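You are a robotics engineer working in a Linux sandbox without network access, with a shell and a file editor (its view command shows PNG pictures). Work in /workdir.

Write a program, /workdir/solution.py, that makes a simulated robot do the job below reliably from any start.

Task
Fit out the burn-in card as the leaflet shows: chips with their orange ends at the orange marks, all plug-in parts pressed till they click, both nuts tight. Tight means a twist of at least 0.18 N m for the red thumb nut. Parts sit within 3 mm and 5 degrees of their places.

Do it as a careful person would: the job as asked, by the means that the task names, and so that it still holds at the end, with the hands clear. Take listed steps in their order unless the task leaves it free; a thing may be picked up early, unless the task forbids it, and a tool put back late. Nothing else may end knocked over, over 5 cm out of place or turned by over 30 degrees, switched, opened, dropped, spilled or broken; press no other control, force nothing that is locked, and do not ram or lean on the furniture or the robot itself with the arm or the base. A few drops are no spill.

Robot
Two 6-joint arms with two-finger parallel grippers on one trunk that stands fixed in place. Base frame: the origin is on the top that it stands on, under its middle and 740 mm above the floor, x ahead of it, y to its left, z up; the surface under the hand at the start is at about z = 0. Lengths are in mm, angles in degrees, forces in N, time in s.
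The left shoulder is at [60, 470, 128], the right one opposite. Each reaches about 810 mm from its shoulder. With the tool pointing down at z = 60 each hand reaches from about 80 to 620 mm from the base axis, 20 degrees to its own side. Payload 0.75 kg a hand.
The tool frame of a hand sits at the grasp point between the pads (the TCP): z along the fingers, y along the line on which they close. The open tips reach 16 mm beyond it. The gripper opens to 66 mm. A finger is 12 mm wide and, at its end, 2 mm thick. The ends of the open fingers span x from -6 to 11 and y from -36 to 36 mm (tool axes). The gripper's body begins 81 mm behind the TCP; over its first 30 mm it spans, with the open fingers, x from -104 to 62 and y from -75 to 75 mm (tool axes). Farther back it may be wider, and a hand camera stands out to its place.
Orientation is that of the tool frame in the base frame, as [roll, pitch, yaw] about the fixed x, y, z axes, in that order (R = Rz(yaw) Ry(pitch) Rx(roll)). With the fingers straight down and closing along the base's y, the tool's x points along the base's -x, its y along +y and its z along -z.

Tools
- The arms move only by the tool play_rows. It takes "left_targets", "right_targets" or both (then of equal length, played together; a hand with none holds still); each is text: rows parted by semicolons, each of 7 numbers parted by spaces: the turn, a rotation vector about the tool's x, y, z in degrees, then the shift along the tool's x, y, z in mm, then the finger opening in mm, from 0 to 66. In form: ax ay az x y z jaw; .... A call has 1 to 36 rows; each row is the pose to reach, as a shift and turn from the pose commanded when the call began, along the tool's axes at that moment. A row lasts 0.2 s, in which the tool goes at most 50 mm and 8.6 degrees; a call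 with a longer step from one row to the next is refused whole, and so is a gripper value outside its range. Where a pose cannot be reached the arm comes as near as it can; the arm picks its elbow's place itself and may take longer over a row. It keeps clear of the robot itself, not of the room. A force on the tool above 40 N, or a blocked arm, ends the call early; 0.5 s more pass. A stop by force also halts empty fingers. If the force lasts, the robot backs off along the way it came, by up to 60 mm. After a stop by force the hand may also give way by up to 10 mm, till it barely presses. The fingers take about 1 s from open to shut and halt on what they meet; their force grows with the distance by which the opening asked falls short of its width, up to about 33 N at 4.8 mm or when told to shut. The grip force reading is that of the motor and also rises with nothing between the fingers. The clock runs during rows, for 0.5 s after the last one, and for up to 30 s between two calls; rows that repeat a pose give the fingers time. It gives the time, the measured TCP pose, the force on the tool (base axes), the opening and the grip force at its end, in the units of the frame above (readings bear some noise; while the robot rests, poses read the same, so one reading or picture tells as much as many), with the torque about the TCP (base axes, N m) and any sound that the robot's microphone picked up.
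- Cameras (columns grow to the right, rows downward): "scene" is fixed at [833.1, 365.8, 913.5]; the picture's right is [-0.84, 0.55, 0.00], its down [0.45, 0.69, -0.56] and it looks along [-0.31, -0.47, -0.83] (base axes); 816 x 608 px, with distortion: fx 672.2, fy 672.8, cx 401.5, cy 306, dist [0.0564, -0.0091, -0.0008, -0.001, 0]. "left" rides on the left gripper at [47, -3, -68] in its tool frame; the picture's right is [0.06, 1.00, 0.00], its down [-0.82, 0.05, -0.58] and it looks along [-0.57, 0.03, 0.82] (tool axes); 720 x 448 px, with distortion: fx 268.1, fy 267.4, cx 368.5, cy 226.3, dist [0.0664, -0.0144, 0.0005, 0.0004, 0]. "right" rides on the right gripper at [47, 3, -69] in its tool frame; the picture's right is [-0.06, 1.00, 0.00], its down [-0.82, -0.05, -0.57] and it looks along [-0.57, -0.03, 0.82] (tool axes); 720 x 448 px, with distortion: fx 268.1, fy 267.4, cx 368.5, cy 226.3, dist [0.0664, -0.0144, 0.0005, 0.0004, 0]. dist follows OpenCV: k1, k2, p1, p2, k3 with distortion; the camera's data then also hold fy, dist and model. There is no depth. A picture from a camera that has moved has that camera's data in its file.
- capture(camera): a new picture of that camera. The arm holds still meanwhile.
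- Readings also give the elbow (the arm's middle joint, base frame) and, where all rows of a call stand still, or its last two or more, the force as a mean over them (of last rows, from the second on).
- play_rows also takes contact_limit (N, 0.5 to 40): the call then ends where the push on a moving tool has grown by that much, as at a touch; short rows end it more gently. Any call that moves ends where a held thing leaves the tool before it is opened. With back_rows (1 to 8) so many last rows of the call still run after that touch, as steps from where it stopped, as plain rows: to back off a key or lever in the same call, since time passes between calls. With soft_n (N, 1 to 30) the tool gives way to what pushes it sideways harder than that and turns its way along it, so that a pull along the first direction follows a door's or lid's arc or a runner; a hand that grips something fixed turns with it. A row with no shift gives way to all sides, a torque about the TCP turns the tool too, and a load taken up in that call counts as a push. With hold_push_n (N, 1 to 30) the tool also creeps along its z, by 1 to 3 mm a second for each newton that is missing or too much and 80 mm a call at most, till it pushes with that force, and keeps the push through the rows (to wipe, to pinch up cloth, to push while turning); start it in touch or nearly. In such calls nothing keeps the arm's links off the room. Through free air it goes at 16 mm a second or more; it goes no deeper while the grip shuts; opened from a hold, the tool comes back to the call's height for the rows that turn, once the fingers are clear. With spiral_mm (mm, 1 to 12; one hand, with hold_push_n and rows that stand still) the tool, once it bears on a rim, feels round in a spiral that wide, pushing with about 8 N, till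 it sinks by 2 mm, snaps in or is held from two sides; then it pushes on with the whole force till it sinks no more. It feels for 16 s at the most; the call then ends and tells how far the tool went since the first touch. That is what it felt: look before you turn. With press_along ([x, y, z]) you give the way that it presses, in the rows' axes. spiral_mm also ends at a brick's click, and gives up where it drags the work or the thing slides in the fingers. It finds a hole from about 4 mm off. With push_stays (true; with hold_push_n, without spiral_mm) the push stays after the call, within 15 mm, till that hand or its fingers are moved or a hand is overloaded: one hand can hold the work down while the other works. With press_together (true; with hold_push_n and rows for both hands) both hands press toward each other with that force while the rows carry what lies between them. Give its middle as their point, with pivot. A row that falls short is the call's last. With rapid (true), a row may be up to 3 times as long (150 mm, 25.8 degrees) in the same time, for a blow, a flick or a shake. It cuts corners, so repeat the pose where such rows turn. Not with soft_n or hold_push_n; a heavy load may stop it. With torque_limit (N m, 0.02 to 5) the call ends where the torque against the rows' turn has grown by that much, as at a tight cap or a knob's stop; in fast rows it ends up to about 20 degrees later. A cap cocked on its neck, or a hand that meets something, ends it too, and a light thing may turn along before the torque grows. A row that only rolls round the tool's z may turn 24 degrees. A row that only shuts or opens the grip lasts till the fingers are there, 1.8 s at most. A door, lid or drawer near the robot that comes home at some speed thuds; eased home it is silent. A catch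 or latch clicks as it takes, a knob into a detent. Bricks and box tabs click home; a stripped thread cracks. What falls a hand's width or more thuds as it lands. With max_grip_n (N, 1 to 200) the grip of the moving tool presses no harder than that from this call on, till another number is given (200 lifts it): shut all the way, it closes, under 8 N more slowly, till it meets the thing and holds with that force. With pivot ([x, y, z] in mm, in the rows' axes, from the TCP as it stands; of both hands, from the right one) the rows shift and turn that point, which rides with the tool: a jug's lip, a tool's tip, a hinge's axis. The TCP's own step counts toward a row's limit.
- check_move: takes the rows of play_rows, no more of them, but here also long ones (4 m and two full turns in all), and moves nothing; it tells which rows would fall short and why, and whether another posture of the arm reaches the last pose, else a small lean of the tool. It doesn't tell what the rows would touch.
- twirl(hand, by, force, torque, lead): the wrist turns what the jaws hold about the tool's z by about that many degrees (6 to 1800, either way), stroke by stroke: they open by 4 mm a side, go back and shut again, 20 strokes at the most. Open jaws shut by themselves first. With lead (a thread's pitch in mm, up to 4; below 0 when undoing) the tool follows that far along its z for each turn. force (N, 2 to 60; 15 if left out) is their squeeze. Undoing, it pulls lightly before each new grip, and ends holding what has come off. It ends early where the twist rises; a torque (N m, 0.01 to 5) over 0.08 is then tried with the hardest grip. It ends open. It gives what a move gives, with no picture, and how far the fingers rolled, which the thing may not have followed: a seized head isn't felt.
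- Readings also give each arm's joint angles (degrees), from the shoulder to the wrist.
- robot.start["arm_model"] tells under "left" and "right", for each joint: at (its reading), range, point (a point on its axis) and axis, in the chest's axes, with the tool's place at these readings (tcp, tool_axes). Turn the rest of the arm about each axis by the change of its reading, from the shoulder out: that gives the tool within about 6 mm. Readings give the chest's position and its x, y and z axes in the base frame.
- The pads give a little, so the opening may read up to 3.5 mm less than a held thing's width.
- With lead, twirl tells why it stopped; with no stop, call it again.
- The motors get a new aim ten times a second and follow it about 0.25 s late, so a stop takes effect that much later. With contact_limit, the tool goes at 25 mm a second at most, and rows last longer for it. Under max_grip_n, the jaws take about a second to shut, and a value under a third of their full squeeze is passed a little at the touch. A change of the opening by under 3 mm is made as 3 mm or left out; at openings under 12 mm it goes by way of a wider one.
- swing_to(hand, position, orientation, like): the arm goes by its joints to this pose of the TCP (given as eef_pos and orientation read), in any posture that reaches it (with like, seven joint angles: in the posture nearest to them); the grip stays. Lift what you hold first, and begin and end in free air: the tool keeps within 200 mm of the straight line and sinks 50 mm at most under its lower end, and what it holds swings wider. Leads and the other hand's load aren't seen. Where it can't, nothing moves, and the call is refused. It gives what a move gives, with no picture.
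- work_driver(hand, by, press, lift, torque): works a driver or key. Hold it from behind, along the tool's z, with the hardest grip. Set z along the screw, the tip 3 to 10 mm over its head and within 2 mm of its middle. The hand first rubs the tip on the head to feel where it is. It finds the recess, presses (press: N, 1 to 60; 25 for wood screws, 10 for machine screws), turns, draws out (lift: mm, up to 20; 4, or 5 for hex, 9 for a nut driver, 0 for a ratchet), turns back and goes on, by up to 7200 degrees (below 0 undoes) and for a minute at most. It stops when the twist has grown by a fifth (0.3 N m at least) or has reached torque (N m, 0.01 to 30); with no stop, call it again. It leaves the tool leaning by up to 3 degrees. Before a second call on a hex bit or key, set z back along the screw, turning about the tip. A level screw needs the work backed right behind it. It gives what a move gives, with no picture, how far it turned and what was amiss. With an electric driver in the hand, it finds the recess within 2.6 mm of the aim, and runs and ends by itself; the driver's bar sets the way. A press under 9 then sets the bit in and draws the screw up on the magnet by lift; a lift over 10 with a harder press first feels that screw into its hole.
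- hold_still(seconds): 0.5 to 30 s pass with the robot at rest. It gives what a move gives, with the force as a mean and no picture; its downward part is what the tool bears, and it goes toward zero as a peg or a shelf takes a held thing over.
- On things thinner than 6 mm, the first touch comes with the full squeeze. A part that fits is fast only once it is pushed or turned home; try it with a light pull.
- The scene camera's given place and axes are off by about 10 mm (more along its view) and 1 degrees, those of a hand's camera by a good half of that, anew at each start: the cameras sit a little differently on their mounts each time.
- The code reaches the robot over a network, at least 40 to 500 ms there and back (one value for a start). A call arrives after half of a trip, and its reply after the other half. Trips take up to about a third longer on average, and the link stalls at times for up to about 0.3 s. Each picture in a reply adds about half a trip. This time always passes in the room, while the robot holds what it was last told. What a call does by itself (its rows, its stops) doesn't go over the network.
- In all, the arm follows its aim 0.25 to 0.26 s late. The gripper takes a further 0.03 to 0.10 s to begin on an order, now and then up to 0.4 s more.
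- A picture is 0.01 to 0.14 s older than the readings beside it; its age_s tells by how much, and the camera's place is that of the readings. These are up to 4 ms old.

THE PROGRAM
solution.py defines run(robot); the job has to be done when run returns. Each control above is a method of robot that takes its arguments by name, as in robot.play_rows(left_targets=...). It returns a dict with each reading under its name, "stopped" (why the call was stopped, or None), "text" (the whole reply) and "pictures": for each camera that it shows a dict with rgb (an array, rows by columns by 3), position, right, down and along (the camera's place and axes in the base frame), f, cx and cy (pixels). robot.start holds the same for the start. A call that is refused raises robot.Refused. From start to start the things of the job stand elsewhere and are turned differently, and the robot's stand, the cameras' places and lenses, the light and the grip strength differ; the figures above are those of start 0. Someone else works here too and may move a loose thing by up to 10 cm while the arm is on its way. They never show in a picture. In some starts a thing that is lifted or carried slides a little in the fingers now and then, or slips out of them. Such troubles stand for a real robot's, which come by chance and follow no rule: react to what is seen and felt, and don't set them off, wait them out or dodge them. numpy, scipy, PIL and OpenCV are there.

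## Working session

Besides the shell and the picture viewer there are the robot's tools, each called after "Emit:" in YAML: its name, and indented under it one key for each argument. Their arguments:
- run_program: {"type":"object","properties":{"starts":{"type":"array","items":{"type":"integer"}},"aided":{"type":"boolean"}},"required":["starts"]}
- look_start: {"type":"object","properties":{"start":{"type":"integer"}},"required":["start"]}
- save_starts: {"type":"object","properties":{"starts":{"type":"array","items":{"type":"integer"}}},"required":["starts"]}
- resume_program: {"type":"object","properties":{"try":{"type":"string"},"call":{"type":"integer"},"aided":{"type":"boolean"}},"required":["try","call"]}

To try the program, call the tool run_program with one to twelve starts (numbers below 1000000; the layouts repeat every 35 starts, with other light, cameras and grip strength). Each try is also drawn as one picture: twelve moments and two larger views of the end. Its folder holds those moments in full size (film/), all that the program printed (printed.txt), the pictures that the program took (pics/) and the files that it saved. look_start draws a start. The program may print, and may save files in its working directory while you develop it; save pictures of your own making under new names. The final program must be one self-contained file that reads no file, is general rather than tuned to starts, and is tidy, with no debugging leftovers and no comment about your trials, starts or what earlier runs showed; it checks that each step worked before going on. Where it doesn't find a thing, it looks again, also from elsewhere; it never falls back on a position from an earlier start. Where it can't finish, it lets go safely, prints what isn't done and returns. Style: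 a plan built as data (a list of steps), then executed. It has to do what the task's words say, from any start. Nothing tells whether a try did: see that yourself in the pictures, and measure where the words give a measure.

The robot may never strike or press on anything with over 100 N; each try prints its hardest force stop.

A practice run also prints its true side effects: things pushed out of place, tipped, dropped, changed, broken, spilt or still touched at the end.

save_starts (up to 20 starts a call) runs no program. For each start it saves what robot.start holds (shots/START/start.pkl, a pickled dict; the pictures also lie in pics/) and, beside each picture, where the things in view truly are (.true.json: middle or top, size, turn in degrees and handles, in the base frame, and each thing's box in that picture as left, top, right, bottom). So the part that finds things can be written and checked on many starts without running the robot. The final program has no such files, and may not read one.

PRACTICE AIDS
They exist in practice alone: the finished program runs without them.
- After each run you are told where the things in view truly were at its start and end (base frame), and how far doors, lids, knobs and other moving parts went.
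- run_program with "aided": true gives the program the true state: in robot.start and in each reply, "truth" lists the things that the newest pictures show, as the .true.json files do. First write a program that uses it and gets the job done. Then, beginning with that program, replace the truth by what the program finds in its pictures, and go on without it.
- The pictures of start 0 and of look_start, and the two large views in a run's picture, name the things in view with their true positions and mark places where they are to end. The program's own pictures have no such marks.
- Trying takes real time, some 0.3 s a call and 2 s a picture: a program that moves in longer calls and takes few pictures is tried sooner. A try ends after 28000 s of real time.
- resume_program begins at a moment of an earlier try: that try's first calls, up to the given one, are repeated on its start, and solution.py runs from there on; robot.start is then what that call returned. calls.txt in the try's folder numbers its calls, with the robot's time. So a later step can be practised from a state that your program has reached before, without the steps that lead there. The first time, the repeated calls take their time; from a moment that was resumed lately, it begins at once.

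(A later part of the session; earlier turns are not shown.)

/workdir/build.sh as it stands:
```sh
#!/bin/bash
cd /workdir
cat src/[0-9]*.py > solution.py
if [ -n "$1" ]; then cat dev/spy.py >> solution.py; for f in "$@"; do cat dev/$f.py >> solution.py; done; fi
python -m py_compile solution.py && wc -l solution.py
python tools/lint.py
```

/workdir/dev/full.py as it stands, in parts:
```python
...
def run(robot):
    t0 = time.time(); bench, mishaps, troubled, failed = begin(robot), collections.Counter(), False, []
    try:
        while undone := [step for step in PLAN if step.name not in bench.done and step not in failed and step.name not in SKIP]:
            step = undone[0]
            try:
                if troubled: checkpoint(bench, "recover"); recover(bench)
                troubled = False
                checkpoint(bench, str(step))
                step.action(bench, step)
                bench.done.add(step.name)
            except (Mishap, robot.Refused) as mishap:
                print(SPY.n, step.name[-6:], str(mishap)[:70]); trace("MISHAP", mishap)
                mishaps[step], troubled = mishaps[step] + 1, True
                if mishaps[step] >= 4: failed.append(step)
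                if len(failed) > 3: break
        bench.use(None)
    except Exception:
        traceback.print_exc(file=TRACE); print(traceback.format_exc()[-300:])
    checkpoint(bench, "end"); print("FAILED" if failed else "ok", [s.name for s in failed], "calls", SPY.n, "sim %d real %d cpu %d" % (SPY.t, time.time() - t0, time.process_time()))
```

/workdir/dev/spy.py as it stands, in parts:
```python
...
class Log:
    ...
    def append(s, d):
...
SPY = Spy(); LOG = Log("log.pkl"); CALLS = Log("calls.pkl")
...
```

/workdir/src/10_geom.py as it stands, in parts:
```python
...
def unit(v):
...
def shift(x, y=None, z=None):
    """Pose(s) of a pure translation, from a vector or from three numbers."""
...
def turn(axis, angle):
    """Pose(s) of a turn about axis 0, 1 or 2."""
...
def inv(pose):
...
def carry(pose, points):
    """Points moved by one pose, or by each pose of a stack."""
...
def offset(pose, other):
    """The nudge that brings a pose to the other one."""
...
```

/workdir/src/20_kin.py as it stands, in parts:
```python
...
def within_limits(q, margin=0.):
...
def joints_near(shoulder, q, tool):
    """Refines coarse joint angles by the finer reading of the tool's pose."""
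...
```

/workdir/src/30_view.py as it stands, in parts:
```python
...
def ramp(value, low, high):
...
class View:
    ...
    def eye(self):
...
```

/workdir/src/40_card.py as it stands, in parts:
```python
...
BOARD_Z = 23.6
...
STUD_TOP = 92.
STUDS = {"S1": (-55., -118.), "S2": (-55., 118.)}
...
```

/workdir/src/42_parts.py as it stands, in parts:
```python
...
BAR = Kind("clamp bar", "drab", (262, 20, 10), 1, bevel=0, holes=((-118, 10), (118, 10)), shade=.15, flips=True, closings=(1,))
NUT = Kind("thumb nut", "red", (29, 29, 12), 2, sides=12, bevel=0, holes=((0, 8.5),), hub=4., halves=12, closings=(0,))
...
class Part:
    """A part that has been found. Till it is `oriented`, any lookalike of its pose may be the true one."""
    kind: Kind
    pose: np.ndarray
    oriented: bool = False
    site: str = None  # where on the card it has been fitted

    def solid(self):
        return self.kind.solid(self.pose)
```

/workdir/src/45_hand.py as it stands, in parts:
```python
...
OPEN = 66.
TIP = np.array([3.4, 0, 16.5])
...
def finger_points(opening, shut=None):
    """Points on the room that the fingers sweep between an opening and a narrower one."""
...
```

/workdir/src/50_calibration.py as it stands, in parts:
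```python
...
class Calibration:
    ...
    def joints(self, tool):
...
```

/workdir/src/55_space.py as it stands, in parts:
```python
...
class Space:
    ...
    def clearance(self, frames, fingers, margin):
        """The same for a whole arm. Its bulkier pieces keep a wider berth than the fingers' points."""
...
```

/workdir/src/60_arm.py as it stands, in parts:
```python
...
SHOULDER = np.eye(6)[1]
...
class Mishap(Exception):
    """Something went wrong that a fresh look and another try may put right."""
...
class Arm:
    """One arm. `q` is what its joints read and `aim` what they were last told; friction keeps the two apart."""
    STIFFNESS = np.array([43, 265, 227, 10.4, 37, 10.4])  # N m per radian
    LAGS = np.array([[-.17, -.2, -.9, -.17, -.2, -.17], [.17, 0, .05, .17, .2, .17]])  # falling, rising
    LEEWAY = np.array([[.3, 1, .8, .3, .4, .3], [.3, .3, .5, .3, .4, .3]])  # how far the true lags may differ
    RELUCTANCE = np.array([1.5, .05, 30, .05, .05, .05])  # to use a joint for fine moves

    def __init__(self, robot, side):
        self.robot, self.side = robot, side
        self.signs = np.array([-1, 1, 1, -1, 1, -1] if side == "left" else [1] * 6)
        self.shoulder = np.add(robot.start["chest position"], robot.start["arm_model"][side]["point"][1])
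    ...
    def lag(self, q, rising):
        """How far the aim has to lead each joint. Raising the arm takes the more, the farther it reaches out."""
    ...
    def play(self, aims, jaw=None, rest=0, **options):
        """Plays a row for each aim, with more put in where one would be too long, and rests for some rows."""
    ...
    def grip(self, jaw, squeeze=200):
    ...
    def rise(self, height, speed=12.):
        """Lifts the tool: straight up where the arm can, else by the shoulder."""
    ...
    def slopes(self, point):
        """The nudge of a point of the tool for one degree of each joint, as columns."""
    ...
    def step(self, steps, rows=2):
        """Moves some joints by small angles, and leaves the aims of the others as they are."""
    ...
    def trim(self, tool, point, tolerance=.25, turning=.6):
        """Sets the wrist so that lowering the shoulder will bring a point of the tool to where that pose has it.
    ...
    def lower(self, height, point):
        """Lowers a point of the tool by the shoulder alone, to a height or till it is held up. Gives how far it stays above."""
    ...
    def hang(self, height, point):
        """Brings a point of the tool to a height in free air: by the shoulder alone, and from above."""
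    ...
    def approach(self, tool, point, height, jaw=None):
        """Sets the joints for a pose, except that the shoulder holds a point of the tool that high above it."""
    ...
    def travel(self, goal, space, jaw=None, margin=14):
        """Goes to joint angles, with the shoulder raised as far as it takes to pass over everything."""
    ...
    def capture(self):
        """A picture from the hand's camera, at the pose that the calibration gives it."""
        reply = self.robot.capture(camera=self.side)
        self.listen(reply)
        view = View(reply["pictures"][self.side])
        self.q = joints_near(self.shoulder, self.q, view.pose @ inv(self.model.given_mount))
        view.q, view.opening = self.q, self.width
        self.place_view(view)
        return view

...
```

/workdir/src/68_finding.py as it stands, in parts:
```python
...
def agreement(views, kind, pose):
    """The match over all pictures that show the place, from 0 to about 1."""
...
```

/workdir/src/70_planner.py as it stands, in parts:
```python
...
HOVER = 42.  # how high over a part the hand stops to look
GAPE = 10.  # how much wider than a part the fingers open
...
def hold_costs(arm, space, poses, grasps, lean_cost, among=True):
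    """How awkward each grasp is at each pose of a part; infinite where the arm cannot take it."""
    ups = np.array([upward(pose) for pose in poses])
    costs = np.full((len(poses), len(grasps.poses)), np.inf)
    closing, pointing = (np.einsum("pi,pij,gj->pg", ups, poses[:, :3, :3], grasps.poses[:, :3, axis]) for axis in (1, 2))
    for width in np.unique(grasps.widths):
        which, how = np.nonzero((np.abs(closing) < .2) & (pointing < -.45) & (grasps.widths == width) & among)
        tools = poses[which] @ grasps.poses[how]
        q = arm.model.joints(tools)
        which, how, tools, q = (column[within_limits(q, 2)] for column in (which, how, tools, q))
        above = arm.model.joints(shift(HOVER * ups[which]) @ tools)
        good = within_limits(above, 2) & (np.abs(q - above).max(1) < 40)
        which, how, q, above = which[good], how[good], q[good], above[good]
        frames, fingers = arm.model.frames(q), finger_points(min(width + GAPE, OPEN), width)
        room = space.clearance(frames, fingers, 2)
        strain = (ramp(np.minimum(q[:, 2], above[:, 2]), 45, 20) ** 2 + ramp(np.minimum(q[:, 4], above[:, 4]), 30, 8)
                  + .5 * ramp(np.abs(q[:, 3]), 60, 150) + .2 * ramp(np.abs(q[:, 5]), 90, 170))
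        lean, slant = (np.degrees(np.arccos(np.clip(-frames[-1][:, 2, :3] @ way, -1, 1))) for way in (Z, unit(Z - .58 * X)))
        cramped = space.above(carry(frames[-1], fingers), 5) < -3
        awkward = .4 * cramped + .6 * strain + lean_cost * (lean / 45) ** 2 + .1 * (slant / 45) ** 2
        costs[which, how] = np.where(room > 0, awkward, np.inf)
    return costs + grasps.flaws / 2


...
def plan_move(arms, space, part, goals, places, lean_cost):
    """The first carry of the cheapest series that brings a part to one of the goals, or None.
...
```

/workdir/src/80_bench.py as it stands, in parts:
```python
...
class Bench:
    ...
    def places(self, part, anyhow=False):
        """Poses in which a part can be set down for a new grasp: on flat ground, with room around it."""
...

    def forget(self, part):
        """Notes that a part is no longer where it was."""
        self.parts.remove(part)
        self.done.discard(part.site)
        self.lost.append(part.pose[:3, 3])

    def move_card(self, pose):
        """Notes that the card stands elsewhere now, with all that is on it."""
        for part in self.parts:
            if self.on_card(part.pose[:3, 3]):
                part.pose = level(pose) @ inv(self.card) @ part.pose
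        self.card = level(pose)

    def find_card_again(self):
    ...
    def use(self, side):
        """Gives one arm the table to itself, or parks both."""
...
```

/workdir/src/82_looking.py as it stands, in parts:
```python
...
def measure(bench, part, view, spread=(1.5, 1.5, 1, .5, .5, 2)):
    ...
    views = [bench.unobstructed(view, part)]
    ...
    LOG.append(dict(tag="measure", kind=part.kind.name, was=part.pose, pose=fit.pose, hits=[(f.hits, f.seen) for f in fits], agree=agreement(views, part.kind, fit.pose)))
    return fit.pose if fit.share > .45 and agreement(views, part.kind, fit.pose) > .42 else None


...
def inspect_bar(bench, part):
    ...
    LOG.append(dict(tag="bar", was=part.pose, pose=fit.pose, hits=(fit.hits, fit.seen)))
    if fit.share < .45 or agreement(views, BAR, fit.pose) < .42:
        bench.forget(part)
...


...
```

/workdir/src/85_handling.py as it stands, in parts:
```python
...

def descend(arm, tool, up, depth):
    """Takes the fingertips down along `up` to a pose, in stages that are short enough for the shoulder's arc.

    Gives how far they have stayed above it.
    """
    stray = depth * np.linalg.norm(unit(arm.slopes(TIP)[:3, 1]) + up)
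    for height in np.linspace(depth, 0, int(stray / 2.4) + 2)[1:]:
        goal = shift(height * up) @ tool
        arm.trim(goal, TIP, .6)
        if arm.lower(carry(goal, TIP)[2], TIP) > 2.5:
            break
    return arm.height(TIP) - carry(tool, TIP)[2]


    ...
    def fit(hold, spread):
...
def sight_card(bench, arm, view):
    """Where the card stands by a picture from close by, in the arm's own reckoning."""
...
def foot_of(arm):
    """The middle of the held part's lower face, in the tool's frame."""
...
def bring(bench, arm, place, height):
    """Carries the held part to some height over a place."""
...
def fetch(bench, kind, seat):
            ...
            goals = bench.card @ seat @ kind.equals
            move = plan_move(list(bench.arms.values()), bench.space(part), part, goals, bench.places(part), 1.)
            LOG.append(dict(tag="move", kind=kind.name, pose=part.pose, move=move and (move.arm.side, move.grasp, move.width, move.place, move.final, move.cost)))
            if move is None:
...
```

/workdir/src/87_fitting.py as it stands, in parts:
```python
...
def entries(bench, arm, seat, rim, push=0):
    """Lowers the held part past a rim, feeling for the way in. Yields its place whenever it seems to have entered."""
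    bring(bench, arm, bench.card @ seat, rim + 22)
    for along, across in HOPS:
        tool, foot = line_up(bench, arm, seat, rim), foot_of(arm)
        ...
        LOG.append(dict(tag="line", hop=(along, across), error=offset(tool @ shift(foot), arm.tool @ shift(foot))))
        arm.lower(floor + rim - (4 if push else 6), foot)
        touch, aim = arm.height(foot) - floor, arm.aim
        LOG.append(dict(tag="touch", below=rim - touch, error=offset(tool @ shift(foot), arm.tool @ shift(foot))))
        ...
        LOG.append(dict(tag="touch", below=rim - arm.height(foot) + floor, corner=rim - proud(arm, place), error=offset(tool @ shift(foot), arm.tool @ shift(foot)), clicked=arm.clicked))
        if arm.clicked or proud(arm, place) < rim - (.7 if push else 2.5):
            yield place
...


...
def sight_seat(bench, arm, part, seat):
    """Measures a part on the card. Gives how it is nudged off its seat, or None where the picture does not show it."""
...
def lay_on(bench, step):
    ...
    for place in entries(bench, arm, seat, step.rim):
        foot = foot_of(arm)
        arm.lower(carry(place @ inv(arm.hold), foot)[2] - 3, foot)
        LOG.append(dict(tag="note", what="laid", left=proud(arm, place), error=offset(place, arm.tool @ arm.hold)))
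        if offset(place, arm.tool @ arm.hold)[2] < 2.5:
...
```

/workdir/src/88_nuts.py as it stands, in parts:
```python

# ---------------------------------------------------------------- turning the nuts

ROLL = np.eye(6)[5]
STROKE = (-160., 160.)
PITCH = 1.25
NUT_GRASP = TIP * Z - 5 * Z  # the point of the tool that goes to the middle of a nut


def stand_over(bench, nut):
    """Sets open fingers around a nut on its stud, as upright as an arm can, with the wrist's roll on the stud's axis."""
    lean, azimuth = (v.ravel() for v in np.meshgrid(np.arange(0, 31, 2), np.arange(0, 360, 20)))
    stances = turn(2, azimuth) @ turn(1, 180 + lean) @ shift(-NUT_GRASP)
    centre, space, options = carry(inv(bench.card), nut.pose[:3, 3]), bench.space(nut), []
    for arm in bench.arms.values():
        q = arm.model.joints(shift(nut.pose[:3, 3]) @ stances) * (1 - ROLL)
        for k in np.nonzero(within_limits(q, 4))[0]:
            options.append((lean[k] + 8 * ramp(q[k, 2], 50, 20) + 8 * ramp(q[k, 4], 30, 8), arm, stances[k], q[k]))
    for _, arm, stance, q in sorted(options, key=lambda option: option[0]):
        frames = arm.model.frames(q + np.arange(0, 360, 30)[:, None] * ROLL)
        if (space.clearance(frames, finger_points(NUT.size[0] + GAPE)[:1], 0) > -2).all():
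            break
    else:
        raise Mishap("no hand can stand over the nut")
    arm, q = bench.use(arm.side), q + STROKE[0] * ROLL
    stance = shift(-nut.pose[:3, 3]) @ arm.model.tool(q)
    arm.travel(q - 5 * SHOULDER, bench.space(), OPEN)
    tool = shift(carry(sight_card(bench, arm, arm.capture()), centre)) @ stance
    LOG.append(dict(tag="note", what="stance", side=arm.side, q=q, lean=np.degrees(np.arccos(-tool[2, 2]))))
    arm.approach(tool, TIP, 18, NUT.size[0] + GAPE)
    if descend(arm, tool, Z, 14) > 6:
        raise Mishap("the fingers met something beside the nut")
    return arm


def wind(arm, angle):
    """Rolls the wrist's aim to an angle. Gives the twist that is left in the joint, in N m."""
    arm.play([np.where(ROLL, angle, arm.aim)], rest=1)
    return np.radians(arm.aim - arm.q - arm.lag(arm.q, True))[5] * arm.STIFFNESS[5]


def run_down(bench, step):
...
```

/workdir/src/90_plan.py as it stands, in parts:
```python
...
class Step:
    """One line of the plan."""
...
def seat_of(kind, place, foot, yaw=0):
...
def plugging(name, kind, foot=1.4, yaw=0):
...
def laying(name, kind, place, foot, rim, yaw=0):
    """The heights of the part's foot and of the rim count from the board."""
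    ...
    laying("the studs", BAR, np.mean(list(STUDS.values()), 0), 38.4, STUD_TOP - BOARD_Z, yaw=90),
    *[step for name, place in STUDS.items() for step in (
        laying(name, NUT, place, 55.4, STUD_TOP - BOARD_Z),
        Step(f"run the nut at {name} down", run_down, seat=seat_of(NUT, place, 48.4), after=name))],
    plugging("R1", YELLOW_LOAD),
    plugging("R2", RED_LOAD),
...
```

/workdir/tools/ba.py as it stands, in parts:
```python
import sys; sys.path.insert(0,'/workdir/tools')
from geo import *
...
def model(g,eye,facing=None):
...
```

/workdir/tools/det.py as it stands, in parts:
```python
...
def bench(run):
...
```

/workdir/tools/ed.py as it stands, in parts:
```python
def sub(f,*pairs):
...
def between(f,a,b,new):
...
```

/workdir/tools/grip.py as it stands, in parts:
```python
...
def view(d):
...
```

View /workdir/view/a.png

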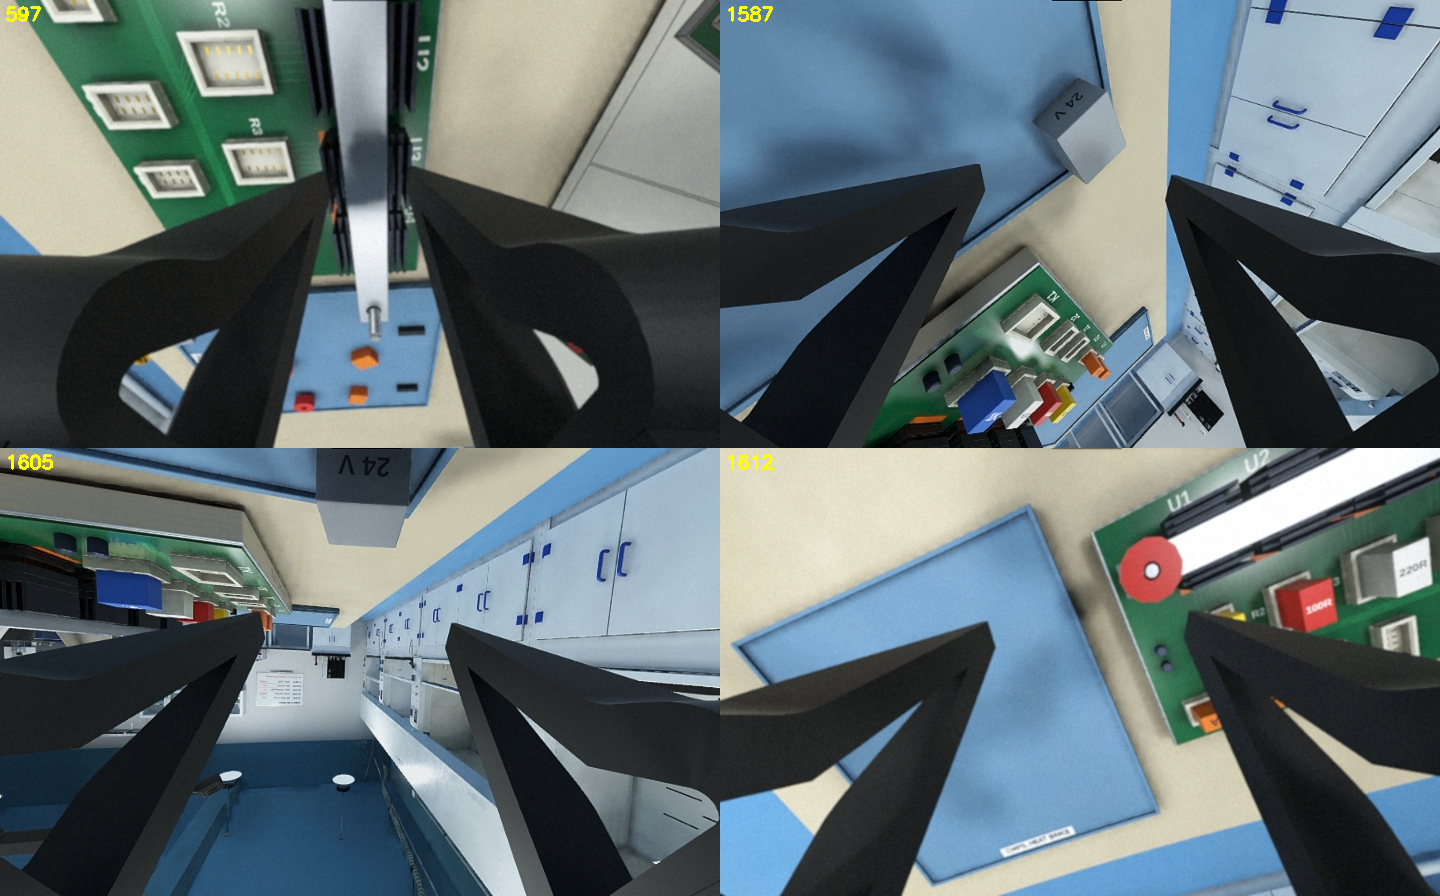

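```bash
cd /workdir && cat tools/ed.py && cat > /tmp/e1.py <<'E'
import sys; sys.path.insert(0,'/workdir/tools')
from ed import *
sub('src/60_arm.py',
 ("[43, 265, 227, 10.4, 37, 10.4]","[72, 255, 240, 70, 70, 10.4]"),
 ("        self.q = joints_near(self.shoulder, self.q, view.pose @ inv(self.model.given_mount))\n",""))
sub('src/70_planner.py',
 ("lean_cost * (lean / 45) ** 2 + .1 * (slant / 45) ** 2",
  "lean_cost * ((lean / 45) ** 2 + (q[:, 3] / 90) ** 2) + .1 * (slant / 45) ** 2"))
sub('src/82_looking.py',
 ("    return fit.pose if fit.share > .45 and agreement(views, part.kind, fit.pose) > .42 else None",
  "    coloured = fit.hits > 10 if part.kind is BAR else agreement(views, part.kind, fit.pose) > .42\n    return fit.pose if fit.share > .45 and coloured else None"),
 ("    if fit.share < .45 or agreement(views, BAR, fit.pose) < .42:","    if fit.share < .45 or fit.hits < 25:"))
sub('src/42_parts.py',
 ("    site: str = None  # where on the card it has been fitted\n","    site: str = None  # where on the card it has been fitted\n    strokes: int = 0  # by which a nut has been turned down\n"))
sub('src/85_handling.py',
 ('''def descend(arm, tool, up, depth):
    """Takes the fingertips down along `up` to a pose, in stages that are short enough for the shoulder's arc.

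    Gives how far they have stayed above it.
    """
    stray = depth * np.linalg.norm(unit(arm.slopes(TIP)[:3, 1]) + up)
    for height in np.linspace(depth, 0, int(stray / 2.4) + 2)[1:]:
        goal = shift(height * up) @ tool
        arm.trim(goal, TIP, .6)
        if arm.lower(carry(goal, TIP)[2], TIP) > 2.5:
            break
    return arm.height(TIP) - carry(tool, TIP)[2]
''','''def descend(arm, tool, up, depth, point=TIP):
    """Takes a point of the tool down along `up` to a pose, in stages that are short enough for the shoulder's arc.

    Gives how far it has stayed above it.
    """
    stray = depth * np.linalg.norm(unit(arm.slopes(point)[:3, 1]) + up)
    for height in np.linspace(depth, 0, int(stray / 2.4) + 2)[1:]:
        goal = shift(height * up) @ tool
        arm.trim(goal, point, .6)
        if arm.lower(carry(goal, point)[2], point) > 2.5:
            break
    return arm.height(point) - carry(tool, point)[2]
'''),
 ('''            move = plan_move(list(bench.arms.values()), bench.space(part), part, goals, bench.places(part), 1.)
''','''            moves = (plan_move(list(bench.arms.values()), bench.space(part), part, goals, bench.places(part, anyhow), 1.)
                     for anyhow in (False, True))
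            move = next(filter(None, moves), None)
'''))
sub('src/87_fitting.py',
 ("        arm.lower(floor + rim - (4 if push else 6), foot)\n","        arm.lower(floor + rim - depth, foot)\n"),
 ("    bring(bench, arm, bench.card @ seat, rim + 22)\n","    depth = 4 if push else np.clip(rim - 4, 6, 11)\n    bring(bench, arm, bench.card @ seat, rim + 22)\n"),
 ("rim - (.7 if push else 2.5)","rim - (.7 if push else .45 * depth)"),
 ('''        foot = foot_of(arm)
        arm.lower(carry(place @ inv(arm.hold), foot)[2] - 3, foot)
''','''        foot, tool = foot_of(arm), place @ inv(arm.hold)
        if (left := arm.height(foot) - carry(tool, foot)[2]) > 10:
            descend(arm, tool, Z, left, foot)
        arm.lower(carry(tool, foot)[2] - 3, foot)
'''))
open('src/88_nuts.py','w').write('''

# ---------------------------------------------------------------- turning the nuts

ROLL = np.eye(6)[5]
STROKE = (-160., 160.)  # of the wrist's roll
FREE_STROKES = 6  # bring a nut to just over the bar; with both there, the bar stays level as they are tightened
TIGHT = .38  # N m at the wrist, whose own friction takes up to a quarter of that
AXLE = TIP * Z  # the point between the fingertips that the roll leaves in place
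AXLE_HEIGHT = 79.5  # there the pads cover a nut all its way down, and clear the bar


def stand_over(bench, nut):
    """Sets open fingers around a nut on its stud, as upright as an arm can, with the wrist's roll on the stud's axis."""
    lean, azimuth = (v.ravel() for v in np.meshgrid(np.arange(0, 21, 2), np.arange(0, 360, 20)))
    stances = turn(2, azimuth) @ turn(1, 180 + lean) @ shift(-AXLE)
    stud, space, options = (*STUDS[nut.site], AXLE_HEIGHT), bench.space(nut), []
    for arm in bench.arms.values():
        q = arm.model.joints(shift(carry(bench.card, stud)) @ stances) * (1 - ROLL)
        for k in np.nonzero(within_limits(q, 4))[0]:
            options.append((lean[k] + 8 * ramp(q[k, 2], 50, 20) + 8 * ramp(q[k, 4], 30, 8), arm, q[k]))
    for _, arm, q in sorted(options, key=lambda option: option[0]):
        frames = arm.model.frames(q + np.arange(0, 360, 30)[:, None] * ROLL)
        if (space.clearance(frames, finger_points(NUT.size[0] + GAPE)[:1], 0) > 0).all():
            break
    else:
        raise Mishap("no hand can stand over the nut")
    arm, q = bench.use(arm.side), q + STROKE[0] * ROLL
    stance = shift(-carry(bench.card, stud)) @ arm.model.tool(q)
    arm.travel(q - 6 * SHOULDER, bench.space(), OPEN)
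    tool = shift(carry(sight_card(bench, arm, arm.capture()), stud)) @ stance
    LOG.append(dict(tag="note", what="stance", side=arm.side, q=q, lean=np.degrees(np.arccos(np.clip(-tool[2, 2], -1, 1)))))
    arm.approach(tool, AXLE, 22, NUT.size[0] + GAPE)
    if descend(arm, tool, Z, 18, AXLE) > 4:
        raise Mishap("the fingers met something beside the nut")
    return arm, tool


def wind(arm, angle):
    """Rolls the wrist's aim to an angle. Gives the twist that is left in the joint, in N m."""
    arm.play([np.where(ROLL, angle, arm.aim)], rest=1)
    return np.radians(arm.aim - arm.q - arm.lag(arm.q, True))[5] * arm.STIFFNESS[5]


def unhand(arm):
    arm.play([np.where(ROLL, arm.q, arm.aim)])
    arm.grip(NUT.size[0] + GAPE - 2)


def wind_back(arm, tool):
    """Readies the open hand for another stroke."""
    wind(arm, STROKE[0])
    arm.hang(carry(tool, AXLE)[2], AXLE)
    arm.trim(tool, AXLE, .6, 0.)


def run_down(bench, step):
    """Turns a nut down its stud, with a grip so light that it slips if the nut meets the bar early."""
    nut = bench.fitted(step.after)
    arm, tool = stand_over(bench, nut)
    while nut.strokes < FREE_STROKES:
        arm.grip(0, 4)
        LOG.append(dict(tag="note", what="stroke", width=arm.width, error=offset(tool @ shift(AXLE), arm.tool @ shift(AXLE))[:3]))
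        if abs(arm.width - NUT.size[0]) > 5:
            raise Mishap("the fingers did not close on the nut as they should")
        nut.strokes += 1
        with contextlib.suppress(Mishap):
            wind(arm, STROKE[1])
        nut.strokes = FREE_STROKES if arm.stopped else nut.strokes
        unhand(arm)
        if nut.strokes < FREE_STROKES:
            wind_back(arm, tool)
    arm.rise(HOVER, 8)


def tighten(bench, step):
    """Turns a nut on in short steps, with the hardest grip, till it takes the full twist; and sees that it is down."""
    nut = bench.fitted(step.after)
    arm, tool = stand_over(bench, nut)
    for _ in range(8):
        arm.grip(0)
        twists = [0.]
        while twists[-1] < TIGHT and arm.aim[5] < STROKE[1]:
            twists.append(wind(arm, min(arm.aim[5] + (20 if twists[-1] < TIGHT / 2 else 8), STROKE[1])))
        LOG.append(dict(tag="note", what="twists", twists=np.round(twists, 2).tolist(), error=offset(tool @ shift(AXLE), arm.tool @ shift(AXLE))[:3]))
        unhand(arm)
        if twists[-1] >= TIGHT:
            break
        wind_back(arm, tool)
    else:
        raise Mishap("the nut does not get tight")
    arm.rise(HOVER, 8)
    nut.pose = bench.card @ step.seat
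    off = sight_seat(bench, arm, nut, step.seat)
    if off is not None and off[2] > 3:
        raise Mishap("the nut binds before it is down")
''')
sub('src/80_bench.py',
 ('''    def forget(self, part):''','''    def fitted(self, site):
        return next(part for part in self.parts if part.site == site)

    def forget(self, part):'''))
between('src/90_plan.py','    *[step for name, place in STUDS.items()','    plugging("R1"','''    *[laying(name, NUT, place, 55.4, STUD_TOP - BOARD_Z) for name, place in STUDS.items()],
    *[Step(f"run the nut at {name} down", run_down, after=name) for name in ("S1", "S2")],
    *[Step(f"{verb} the nut at {name}", tighten, seat=seat_of(NUT, STUDS[name], 48.4), after=name)
      for verb in ("tighten", "retighten") for name in ("S2", "S1")],
''')
E
python3 /tmp/e1.py && sed -n 45,75p src/90_plan.py && ./build.sh full
```

```text
def sub(f,*pairs):
    p='/workdir/src/'+f if '/' not in f else '/workdir/'+f; s=open(p).read()
    for a,b in pairs:
        assert a in s,(f,a); s=s.replace(a,b)
    open(p,'w').write(s)
def between(f,a,b,new):
    p='/workdir/src/'+f if '/' not in f else '/workdir/'+f; s=open(p).read(); i=s.index(a); j=len(s) if b is None else s.index(b,i+1)
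    open(p,'w').write(s[:i]+new+s[j:])
    recognise(bench, list(survey(bench)))
    search(bench)


PLAN = [
    Step("find the card", find_bearings),
    Step("calibrate left arm", calibrate),
    Step("calibrate right arm", calibrate),
    Step("find the parts", find_all),
    *[plugging(name, CHIP, foot=.7) for name in ("U1", "U2", "U3", "U4")],
    *[laying(f"the top of {name}", SINK, SOCKETS[name], 10.4, 15.5) for name in ("U1", "U2", "U3", "U4")],
    laying("the studs", BAR, np.mean(list(STUDS.values()), 0), 38.4, STUD_TOP - BOARD_Z, yaw=90),
    *[laying(name, NUT, place, 55.4, STUD_TOP - BOARD_Z) for name, place in STUDS.items()],
    *[Step(f"run the nut at {name} down", run_down, after=name) for name in ("S1", "S2")],
    *[Step(f"{verb} the nut at {name}", tighten, seat=seat_of(NUT, STUDS[name], 48.4), after=name)
      for verb in ("tighten", "retighten") for name in ("S2", "S1")],
    plugging("R1", YELLOW_LOAD),
    plugging("R2", RED_LOAD),
    plugging("R3", WHITE_LOAD),
    plugging("R4", BLUE_LOAD),
    plugging("F1", FUSE, yaw=90),
    plugging("F2", FUSE, yaw=90),
    plugging("K1", RELAY, yaw=90),
    plugging("J1", PLUG),
    plugging("J2", PLUG),
]


def recover(bench):
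    """Gets the hands empty and into free air, and looks for whatever is missing."""
    arm = max(bench.arms.values(), key=lambda arm: (bool(arm.part), arm is bench.active))
2377 solution.py
undefined {} attrs {'ravel': 665}
unused []
```

```bash
cd /workdir && cat > /tmp/e1.py <<'E'
import sys; sys.path.insert(0,'/workdir/tools')
from ed import *
sub('src/80_bench.py',
 ('''        return next(part for part in self.parts if part.site == site)
''','''        for part in self.parts:
            if part.site == site:
                return part
        raise Mishap(f"nothing is fitted at {site}")
'''))
sub('dev/full.py',("if mishaps[step] >= 4: failed.append(step)\n                if len(failed) > 3: break","if mishaps[step] >= 3: failed.append(step)\n                if len(failed) > 1 or SPY.t > 3300: break"))
E
python3 /tmp/e1.py && ./build.sh full
```

```text
2380 solution.py
undefined {} attrs {'ravel': 665}
unused []
```

Emit:
run_program:
  starts: [0,1,2,3,5,7]
  aided: true

```text
start 0: the program ran to its end; ended at 2592 s after 1457 calls; force stops 1, the hardest at 40 N; side effects: none; picture: runs/021_start0/film.png
truly, at the start (base frame, mm): burn-in card middle [475.0, -170.0, 46.0], turned 90.0 degrees; heat sink middle [517.0, -514.0, 22.0], turned -102.0 degrees; heat sink middle [612.0, -567.0, 22.0], turned -171.0 degrees; heat sink middle [643.0, -434.0, 25.0], turned 76.0 degrees; heat sink middle [496.0, -366.0, 22.0], turned -97.0 degrees; clamp bar middle [380.0, 140.0, 21.0], turned 90.0 degrees; chip carrier middle [430.0, -514.0, 16.0], turned 126.0 degrees; chip carrier middle [608.0, -504.0, 16.0], turned 175.0 degrees; chip carrier middle [558.0, -456.0, 16.0], turned -65.0 degrees; chip carrier middle [590.0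, -375.0, 16.0], turned -26.0 degrees; yellow load module middle [410.0, -445.0, 22.0], turned 90.0 degrees; red load module middle [376.0, -506.0, 17.0], turned -20.0 degrees; white load module middle [288.0, -483.0, 9.0], turned -158.0 degrees; blue load module middle [290.0, -403.0, 9.0], turned 105.0 degrees; orange fuse holder middle [451.0, 219.0, 15.0], turned 166.0 degrees; orange fuse holder middle [435.0, 119.0, 15.0], turned -63.0 degrees
truly, at the end (base frame, mm): burn-in card middle [472.0, -169.0, 46.0], turned 91.0 degrees; heat sink middle [417.0, -145.0, 48.0], turned -89.0 degrees; heat sink middle [415.0, -95.0, 48.0], turned -89.0 degrees; heat sink middle [418.0, -195.0, 48.0], turned -89.0 degrees; heat sink middle [418.0, -245.0, 48.0], turned -89.0 degrees; clamp bar middle [417.0, -170.0, 67.0], turned 91.0 degrees; yellow load module middle [481.0, -244.0, 39.0], turned 92.0 degrees; red load module middle [481.0, -194.0, 39.0], turned -89.0 degrees; white load module middle [480.0, -144.0, 39.0], turned 92.0 degrees; blue load module middle [478.0, -94.0, 39.0], turned -90.0 degrees; orange fuse holder middle [537.0, -226.0, 38.0], turned 91.0 degrees; orange fuse holder middle [538.0, -268.0, 39.0], turned -89.0 degrees; black shorting plug middle [621.0, 158.0, 15.0], turned 152.0 degrees; black shorting plug middle [616.0, 212.0, 15.0], turned 145.0 degrees; grey relay middle [332.0, -41.0, 17.0], turned 0.0 degrees; red thumb nut middle [419.0, -288.0, 80.0], turned 166.0 degrees
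1308 K1 a part is not where it was
1321 K1 the fingers met something beside the relay
1407 K1 the right arm was stopped: stopped in row 5 (right hand): the force on
1438 J1 the top of the shorting plug is not to be made out
1451 J1 the top of the shorting plug is not to be made out
1456 J1 a part is not where it was
FAILED ['K1', 'J1'] calls 1457 sim 2591 real 2998 cpu 67

start 1: the program ran to its end; ended at 40 s after 19 calls; force stops 0; side effects: none; picture: runs/021_start1/film.png
truly, at the start (base frame, mm): burn-in card middle [475.0, -70.0, 46.0], turned 90.0 degrees; heat sink middle [488.0, -526.0, 21.0], turned 174.0 degrees; heat sink middle [424.0, -296.0, 22.0], turned 71.0 degrees; heat sink middle [544.0, -377.0, 22.0], turned -146.0 degrees; heat sink middle [495.0, -276.0, 22.0], turned 90.0 degrees; clamp bar middle [408.0, 256.0, 21.0], turned 87.0 degrees; chip carrier middle [580.0, -471.0, 16.0], turned 90.0 degrees; chip carrier middle [476.0, -404.0, 16.0], turned -117.0 degrees; chip carrier middle [619.0, -351.0, 16.0], turned -133.0 degrees; chip carrier middle [561.0, -294.0, 16.0], turned 174.0 degrees; yellow load module middle [413.0, -398.0, 17.0], turned 141.0 degrees; red load module middle [410.0, -465.0, 22.0], turned 90.0 degrees; white load module middle [256.0, -403.0, 9.0], turned 0.0 degrees; blue load module middle [369.0, -391.0, 17.0], turned -28.0 degrees; orange fuse holder middle [631.0, 239.0, 15.0], turned 63.0 degrees; orange fuse holder middle [461.0, 268.0, 15.0], turned -75.0 degrees
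truly, at the end (base frame, mm): burn-in card middle [475.0, -70.0, 46.0], turned 90.0 degrees; heat sink middle [488.0, -526.0, 21.0], turned 174.0 degrees; heat sink middle [424.0, -296.0, 22.0], turned 71.0 degrees; heat sink middle [544.0, -377.0, 22.0], turned -146.0 degrees; heat sink middle [495.0, -276.0, 22.0], turned 90.0 degrees; clamp bar middle [408.0, 256.0, 21.0], turned 87.0 degrees; chip carrier middle [580.0, -471.0, 16.0], turned 90.0 degrees; chip carrier middle [476.0, -404.0, 16.0], turned -117.0 degrees; chip carrier middle [619.0, -351.0, 16.0], turned -133.0 degrees; chip carrier middle [561.0, -294.0, 16.0], turned 174.0 degrees; yellow load module middle [413.0, -398.0, 17.0], turned 141.0 degrees; red load module middle [410.0, -465.0, 22.0], turned 90.0 degrees; white load module middle [256.0, -403.0, 9.0], turned 0.0 degrees; blue load module middle [369.0, -391.0, 17.0], turned -28.0 degrees; orange fuse holder middle [631.0, 239.0, 15.0], turned 63.0 degrees; orange fuse holder middle [461.0, 268.0, 15.0], turned -75.0 degrees
19 ft arm the left arm did not get where it was sent
19 ft arm the left arm cannot reach that far
19 ft arm the left arm cannot reach that far
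19 ht arm the left arm cannot reach that far
19 ht arm the left arm cannot reach that far
19 ht arm the left arm cannot reach that far
 in travel
    self.follow(np.linspace(self.q, path[0] - SHOULDER, 3), 20.)
    ~~~~~~~~~~~^^^^^^^^^^^^^^^^^^^^^^^^^^^^^^^^^^^^^^^^^^^^^^^^^
  File "solution.py", line 841, in follow
    raise Mishap(f"the {self.side} arm cannot reach that far")
<run_path>.Mishap: the left arm cannot reach that far

FAILED ['calibrate left arm', 'calibrate right arm'] calls 19 sim 40 real 34 cpu 3

start 2: the program ran to its end; ended at 2746 s after 1565 calls; force stops 1, the hardest at 40 N; side effects: none; picture: runs/021_start2/film.png
truly, at the start (base frame, mm): burn-in card middle [425.0, -20.0, 46.0], turned 90.0 degrees; heat sink middle [417.0, -408.0, 22.0], turned 138.0 degrees; heat sink middle [459.0, -307.0, 22.0], turned -130.0 degrees; heat sink middle [609.0, -253.0, 21.0], turned -85.0 degrees; heat sink middle [445.0, -226.0, 22.0], turned 90.0 degrees; clamp bar middle [334.0, 317.0, 21.0], turned 87.0 degrees; chip carrier middle [530.0, -421.0, 16.0], turned 90.0 degrees; chip carrier middle [530.0, -357.0, 16.0], turned 90.0 degrees; chip carrier middle [530.0, -293.0, 16.0], turned 90.0 degrees; chip carrier middle [372.0, -235.0, 16.0], turned -53.0 degrees; yellow load module middle [257.0, -407.0, 9.0], turned -129.0 degrees; red load module middle [227.0, -242.0, 9.0], turned -4.0 degrees; white load module middle [199.0, -317.0, 9.0], turned -69.0 degrees; blue load module middle [340.0, -388.0, 17.0], turned -69.0 degrees; orange fuse holder middle [546.0, 189.0, 15.0], turned 41.0 degrees; orange fuse holder middle [572.0, 273.0, 15.0], turned 5.0 degrees
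truly, at the end (base frame, mm): burn-in card middle [421.0, -23.0, 46.0], turned 88.0 degrees; heat sink middle [368.0, 53.0, 48.0], turned 88.0 degrees; heat sink middle [289.0, -107.0, 14.0], turned -21.0 degrees; heat sink middle [367.0, 4.0, 48.0], turned -92.0 degrees; heat sink middle [363.0, -96.0, 48.0], turned 88.0 degrees; clamp bar middle [366.0, -22.0, 67.0], turned -92.0 degrees; chip carrier middle [365.0, -47.0, 32.0], turned 88.0 degrees; yellow load module middle [426.0, -99.0, 39.0], turned 89.0 degrees; red load module middle [421.0, -228.0, 17.0], turned 136.0 degrees; white load module middle [199.0, -317.0, 9.0], turned -69.0 degrees; blue load module middle [340.0, -388.0, 17.0], turned -88.0 degrees; orange fuse holder middle [546.0, 189.0, 15.0], turned 41.0 degrees; orange fuse holder middle [572.0, 273.0, 15.0], turned 5.0 degrees; black shorting plug middle [579.0, 358.0, 15.0], turned 85.0 degrees; black shorting plug middle [576.0, 414.0, 15.0], turned -163.0 degrees; grey relay middle [411.0, 431.0, 19.0], turned 172.0 degrees
299  of U2 the right arm was stopped: stopped in row 7 (right hand): the held thi
432  of U2 the heat sink does not sit right
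465  of U2 no hand can get at the heat sink
468  of U3 a part is not where it was
555  of U3 the heat sink does not sit right
958  studs the clamp bar does not go down at the studs
1101 S2 a part is not where it was
1501 R1 the yellow load module does not click into R1
1550 R2 a part is not where it was
1557 R2 a part is not where it was
1564 R2 a part is not where it was
FAILED ['the top of U2', 'R2'] calls 1565 sim 2746 real 3002 cpu 92

start 3: the program ran to its end; ended at 389 s after 242 calls; force stops 0; side effects: none; picture: runs/021_start3/film.png
truly, at the start (base frame, mm): burn-in card middle [475.0, -170.0, 46.0], turned 90.0 degrees; heat sink middle [469.0, -577.0, 22.0], turned 111.0 degrees; heat sink middle [613.0, -548.0, 22.0], turned 29.0 degrees; heat sink middle [449.0, -447.0, 22.0], turned -101.0 degrees; heat sink middle [472.0, -373.0, 22.0], turned 144.0 degrees; clamp bar middle [380.0, 140.0, 21.0], turned 90.0 degrees; chip carrier middle [528.0, -575.0, 16.0], turned -20.0 degrees; chip carrier middle [556.0, -492.0, 16.0], turned 34.0 degrees; chip carrier middle [617.0, -439.0, 16.0], turned 113.0 degrees; chip carrier middle [494.0, -503.0, 16.0], turned -131.0 degrees; yellow load module middle [367.0, -494.0, 17.0], turned -13.0 degrees; red load module middle [368.0, -442.0, 17.0], turned -145.0 degrees; white load module middle [252.0, -462.0, 9.0], turned 58.0 degrees; blue load module middle [410.0, -505.0, 22.0], turned 90.0 degrees; orange fuse holder middle [537.0, 228.0, 15.0], turned 139.0 degrees; orange fuse holder middle [497.0, 103.0, 15.0], turned -65.0 degrees
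truly, at the end (base frame, mm): burn-in card middle [475.0, -170.0, 46.0], turned 90.0 degrees; heat sink middle [469.0, -577.0, 22.0], turned 111.0 degrees; heat sink middle [613.0, -548.0, 22.0], turned 29.0 degrees; heat sink middle [449.0, -447.0, 22.0], turned -101.0 degrees; heat sink middle [417.0, -385.0, 22.0], turned 138.0 degrees; clamp bar middle [380.0, 140.0, 21.0], turned 90.0 degrees; chip carrier middle [420.0, -95.0, 32.0], turned 90.0 degrees; chip carrier middle [420.0, -145.0, 32.0], turned 90.0 degrees; chip carrier middle [420.0, -195.0, 32.0], turned 90.0 degrees; chip carrier middle [420.0, -245.0, 32.0], turned 90.0 degrees; yellow load module middle [367.0, -494.0, 17.0], turned -20.0 degrees; red load module middle [368.0, -442.0, 17.0], turned -142.0 degrees; white load module middle [252.0, -462.0, 9.0], turned 58.0 degrees; blue load module middle [410.0, -505.0, 22.0], turned 90.0 degrees; orange fuse holder middle [537.0, 228.0, 15.0], turned 139.0 degrees; orange fuse holder middle [497.0, 103.0, 15.0], turned -65.0 degrees
"solution.py", line 340, in fit_edges
    edges = model(carry(inv(pose), view.eye)).moved(pose)
                        ~~~^^^^^^
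  File "solution.py", line 71, in inv
    out = np.zeros(pose.shape) + np.eye(4)
                   ^^^^^^^^^^
AttributeError: 'NoneType' object has no attribute 'shape'

ok [] calls 242 sim 388 real 383 cpu 29

start 5: the program ran to its end; ended at 3467 s after 1844 calls; force stops 4, the hardest at 40 N; side effects: w burn relay is still touched; picture: runs/021_start5/film.png
truly, at the start (base frame, mm): burn-in card middle [475.0, -170.0, 46.0], turned 90.0 degrees; heat sink middle [654.0, -617.0, 19.0], turned -38.0 degrees; heat sink middle [429.0, -535.0, 22.0], turned 80.0 degrees; heat sink middle [495.0, -442.0, 22.0], turned 90.0 degrees; heat sink middle [495.0, -376.0, 22.0], turned 90.0 degrees; clamp bar middle [374.0, 153.0, 21.0], turned 91.0 degrees; chip carrier middle [496.0, -580.0, 16.0], turned 11.0 degrees; chip carrier middle [610.0, -504.0, 16.0], turned -156.0 degrees; chip carrier middle [580.0, -443.0, 16.0], turned 90.0 degrees; chip carrier middle [580.0, -379.0, 16.0], turned 90.0 degrees; yellow load module middle [367.0, -542.0, 17.0], turned 71.0 degrees; red load module middle [365.0, -455.0, 17.0], turned -104.0 degrees; white load module middle [419.0, -454.0, 17.0], turned 16.0 degrees; blue load module middle [299.0, -416.0, 9.0], turned -88.0 degrees; orange fuse holder middle [535.0, -19.0, 7.0], turned -12.0 degrees; orange fuse holder middle [541.0, 219.0, 15.0], turned 78.0 degrees
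truly, at the end (base frame, mm): burn-in card middle [475.0, -169.0, 46.0], turned 90.0 degrees; heat sink middle [420.0, -94.0, 48.0], turned 90.0 degrees; heat sink middle [420.0, -144.0, 48.0], turned -90.0 degrees; heat sink middle [420.0, -194.0, 48.0], turned 90.0 degrees; heat sink middle [420.0, -244.0, 48.0], turned 90.0 degrees; clamp bar middle [420.0, -169.0, 67.0], turned 90.0 degrees; yellow load module middle [483.0, -244.0, 39.0], turned 90.0 degrees; red load module middle [483.0, -194.0, 39.0], turned 90.0 degrees; white load module middle [483.0, -144.0, 39.0], turned 90.0 degrees; blue load module middle [484.0, -94.0, 39.0], turned 90.0 degrees; orange fuse holder middle [535.0, -19.0, 7.0], turned -12.0 degrees; orange fuse holder middle [539.0, -227.0, 38.0], turned -91.0 degrees; black shorting plug middle [534.0, 254.0, 15.0], turned 93.0 degrees; black shorting plug middle [666.0, 294.0, 7.0], turned -1.0 degrees; grey relay middle [297.0, -580.0, 299.0], turned 61.0 degrees; red thumb nut middle [420.0, -287.0, 80.0], turned 48.0 degrees
503 S2 a part is not where it was
701 S2 the left arm was stopped: stopped in row 6 (left hand): the force on t
1203 R3 something lies where the white load module was to be set down
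1367 F1 a part is not where it was
1376 F1 a part is not where it was
1385 F1 a part is not where it was
1396 F2 a part is not where it was
1628 K1 the right arm was stopped: stopped in row 4 (right hand): the force on
1705 K1 the right arm was stopped: stopped in row 5 (right hand): the force on
1841 K1 the right arm was stopped: stopped in row 4 (right hand): the force on
FAILED ['F1', 'K1'] calls 1844 sim 3466 real 4120 cpu 84

start 7: the program ran to its end; ended at 3312 s after 1788 calls; force stops 0; side effects: w burn relay is still touched; picture: runs/021_start7/film.png
truly, at the start (base frame, mm): burn-in card middle [475.0, -120.0, 46.0], turned 90.0 degrees; heat sink middle [469.0, -543.0, 22.0], turned 86.0 degrees; heat sink middle [464.0, -464.0, 22.0], turned 89.0 degrees; heat sink middle [478.0, -412.0, 22.0], turned 86.0 degrees; heat sink middle [483.0, -346.0, 22.0], turned 86.0 degrees; clamp bar middle [380.0, 190.0, 21.0], turned 90.0 degrees; chip carrier middle [554.0, -546.0, 16.0], turned 86.0 degrees; chip carrier middle [545.0, -480.0, 16.0], turned 20.0 degrees; chip carrier middle [414.0, -546.0, 16.0], turned 148.0 degrees; chip carrier middle [601.0, -347.0, 16.0], turned -126.0 degrees; yellow load module middle [396.0, -482.0, 17.0], turned 175.0 degrees; red load module middle [353.0, -391.0, 17.0], turned 169.0 degrees; white load module middle [302.0, -510.0, 9.0], turned 34.0 degrees; blue load module middle [347.0, -432.0, 17.0], turned -108.0 degrees; orange fuse holder middle [432.0, 306.0, 15.0], turned 151.0 degrees; orange fuse holder middle [444.0, 250.0, 15.0], turned 25.0 degrees
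truly, at the end (base frame, mm): burn-in card middle [463.0, -106.0, 46.0], turned 94.0 degrees; heat sink middle [402.0, -36.0, 48.0], turned -86.0 degrees; heat sink middle [406.0, -86.0, 48.0], turned 94.0 degrees; heat sink middle [410.0, -135.0, 48.0], turned 94.0 degrees; heat sink middle [414.0, -185.0, 48.0], turned 94.0 degrees; clamp bar middle [407.0, -110.0, 67.0], turned 94.0 degrees; chip carrier middle [402.0, -35.0, 32.0], turned 94.0 degrees; chip carrier middle [406.0, -85.0, 32.0], turned 94.0 degrees; yellow load module middle [476.0, -180.0, 39.0], turned 94.0 degrees; red load module middle [472.0, -130.0, 39.0], turned -85.0 degrees; white load module middle [469.0, -80.0, 39.0], turned -86.0 degrees; blue load module middle [465.0, -31.0, 39.0], turned 95.0 degrees; orange fuse holder middle [531.0, -159.0, 38.0], turned -86.0 degrees; orange fuse holder middle [534.0, -201.0, 38.0], turned -85.0 degrees; black shorting plug middle [626.0, 203.0, 15.0], turned 16.0 degrees; black shorting plug middle [540.0, 303.0, 15.0], turned 137.0 degrees
699 2 down the fingers met something beside the nut
750  at S2 the nut binds before it is down
784  at S2 the nut binds before it is down
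1466 K1 a part is not where it was
1787 K1 the relay does not click into K1
ok [] calls 1788 sim 3311 real 4058 cpu 78
```

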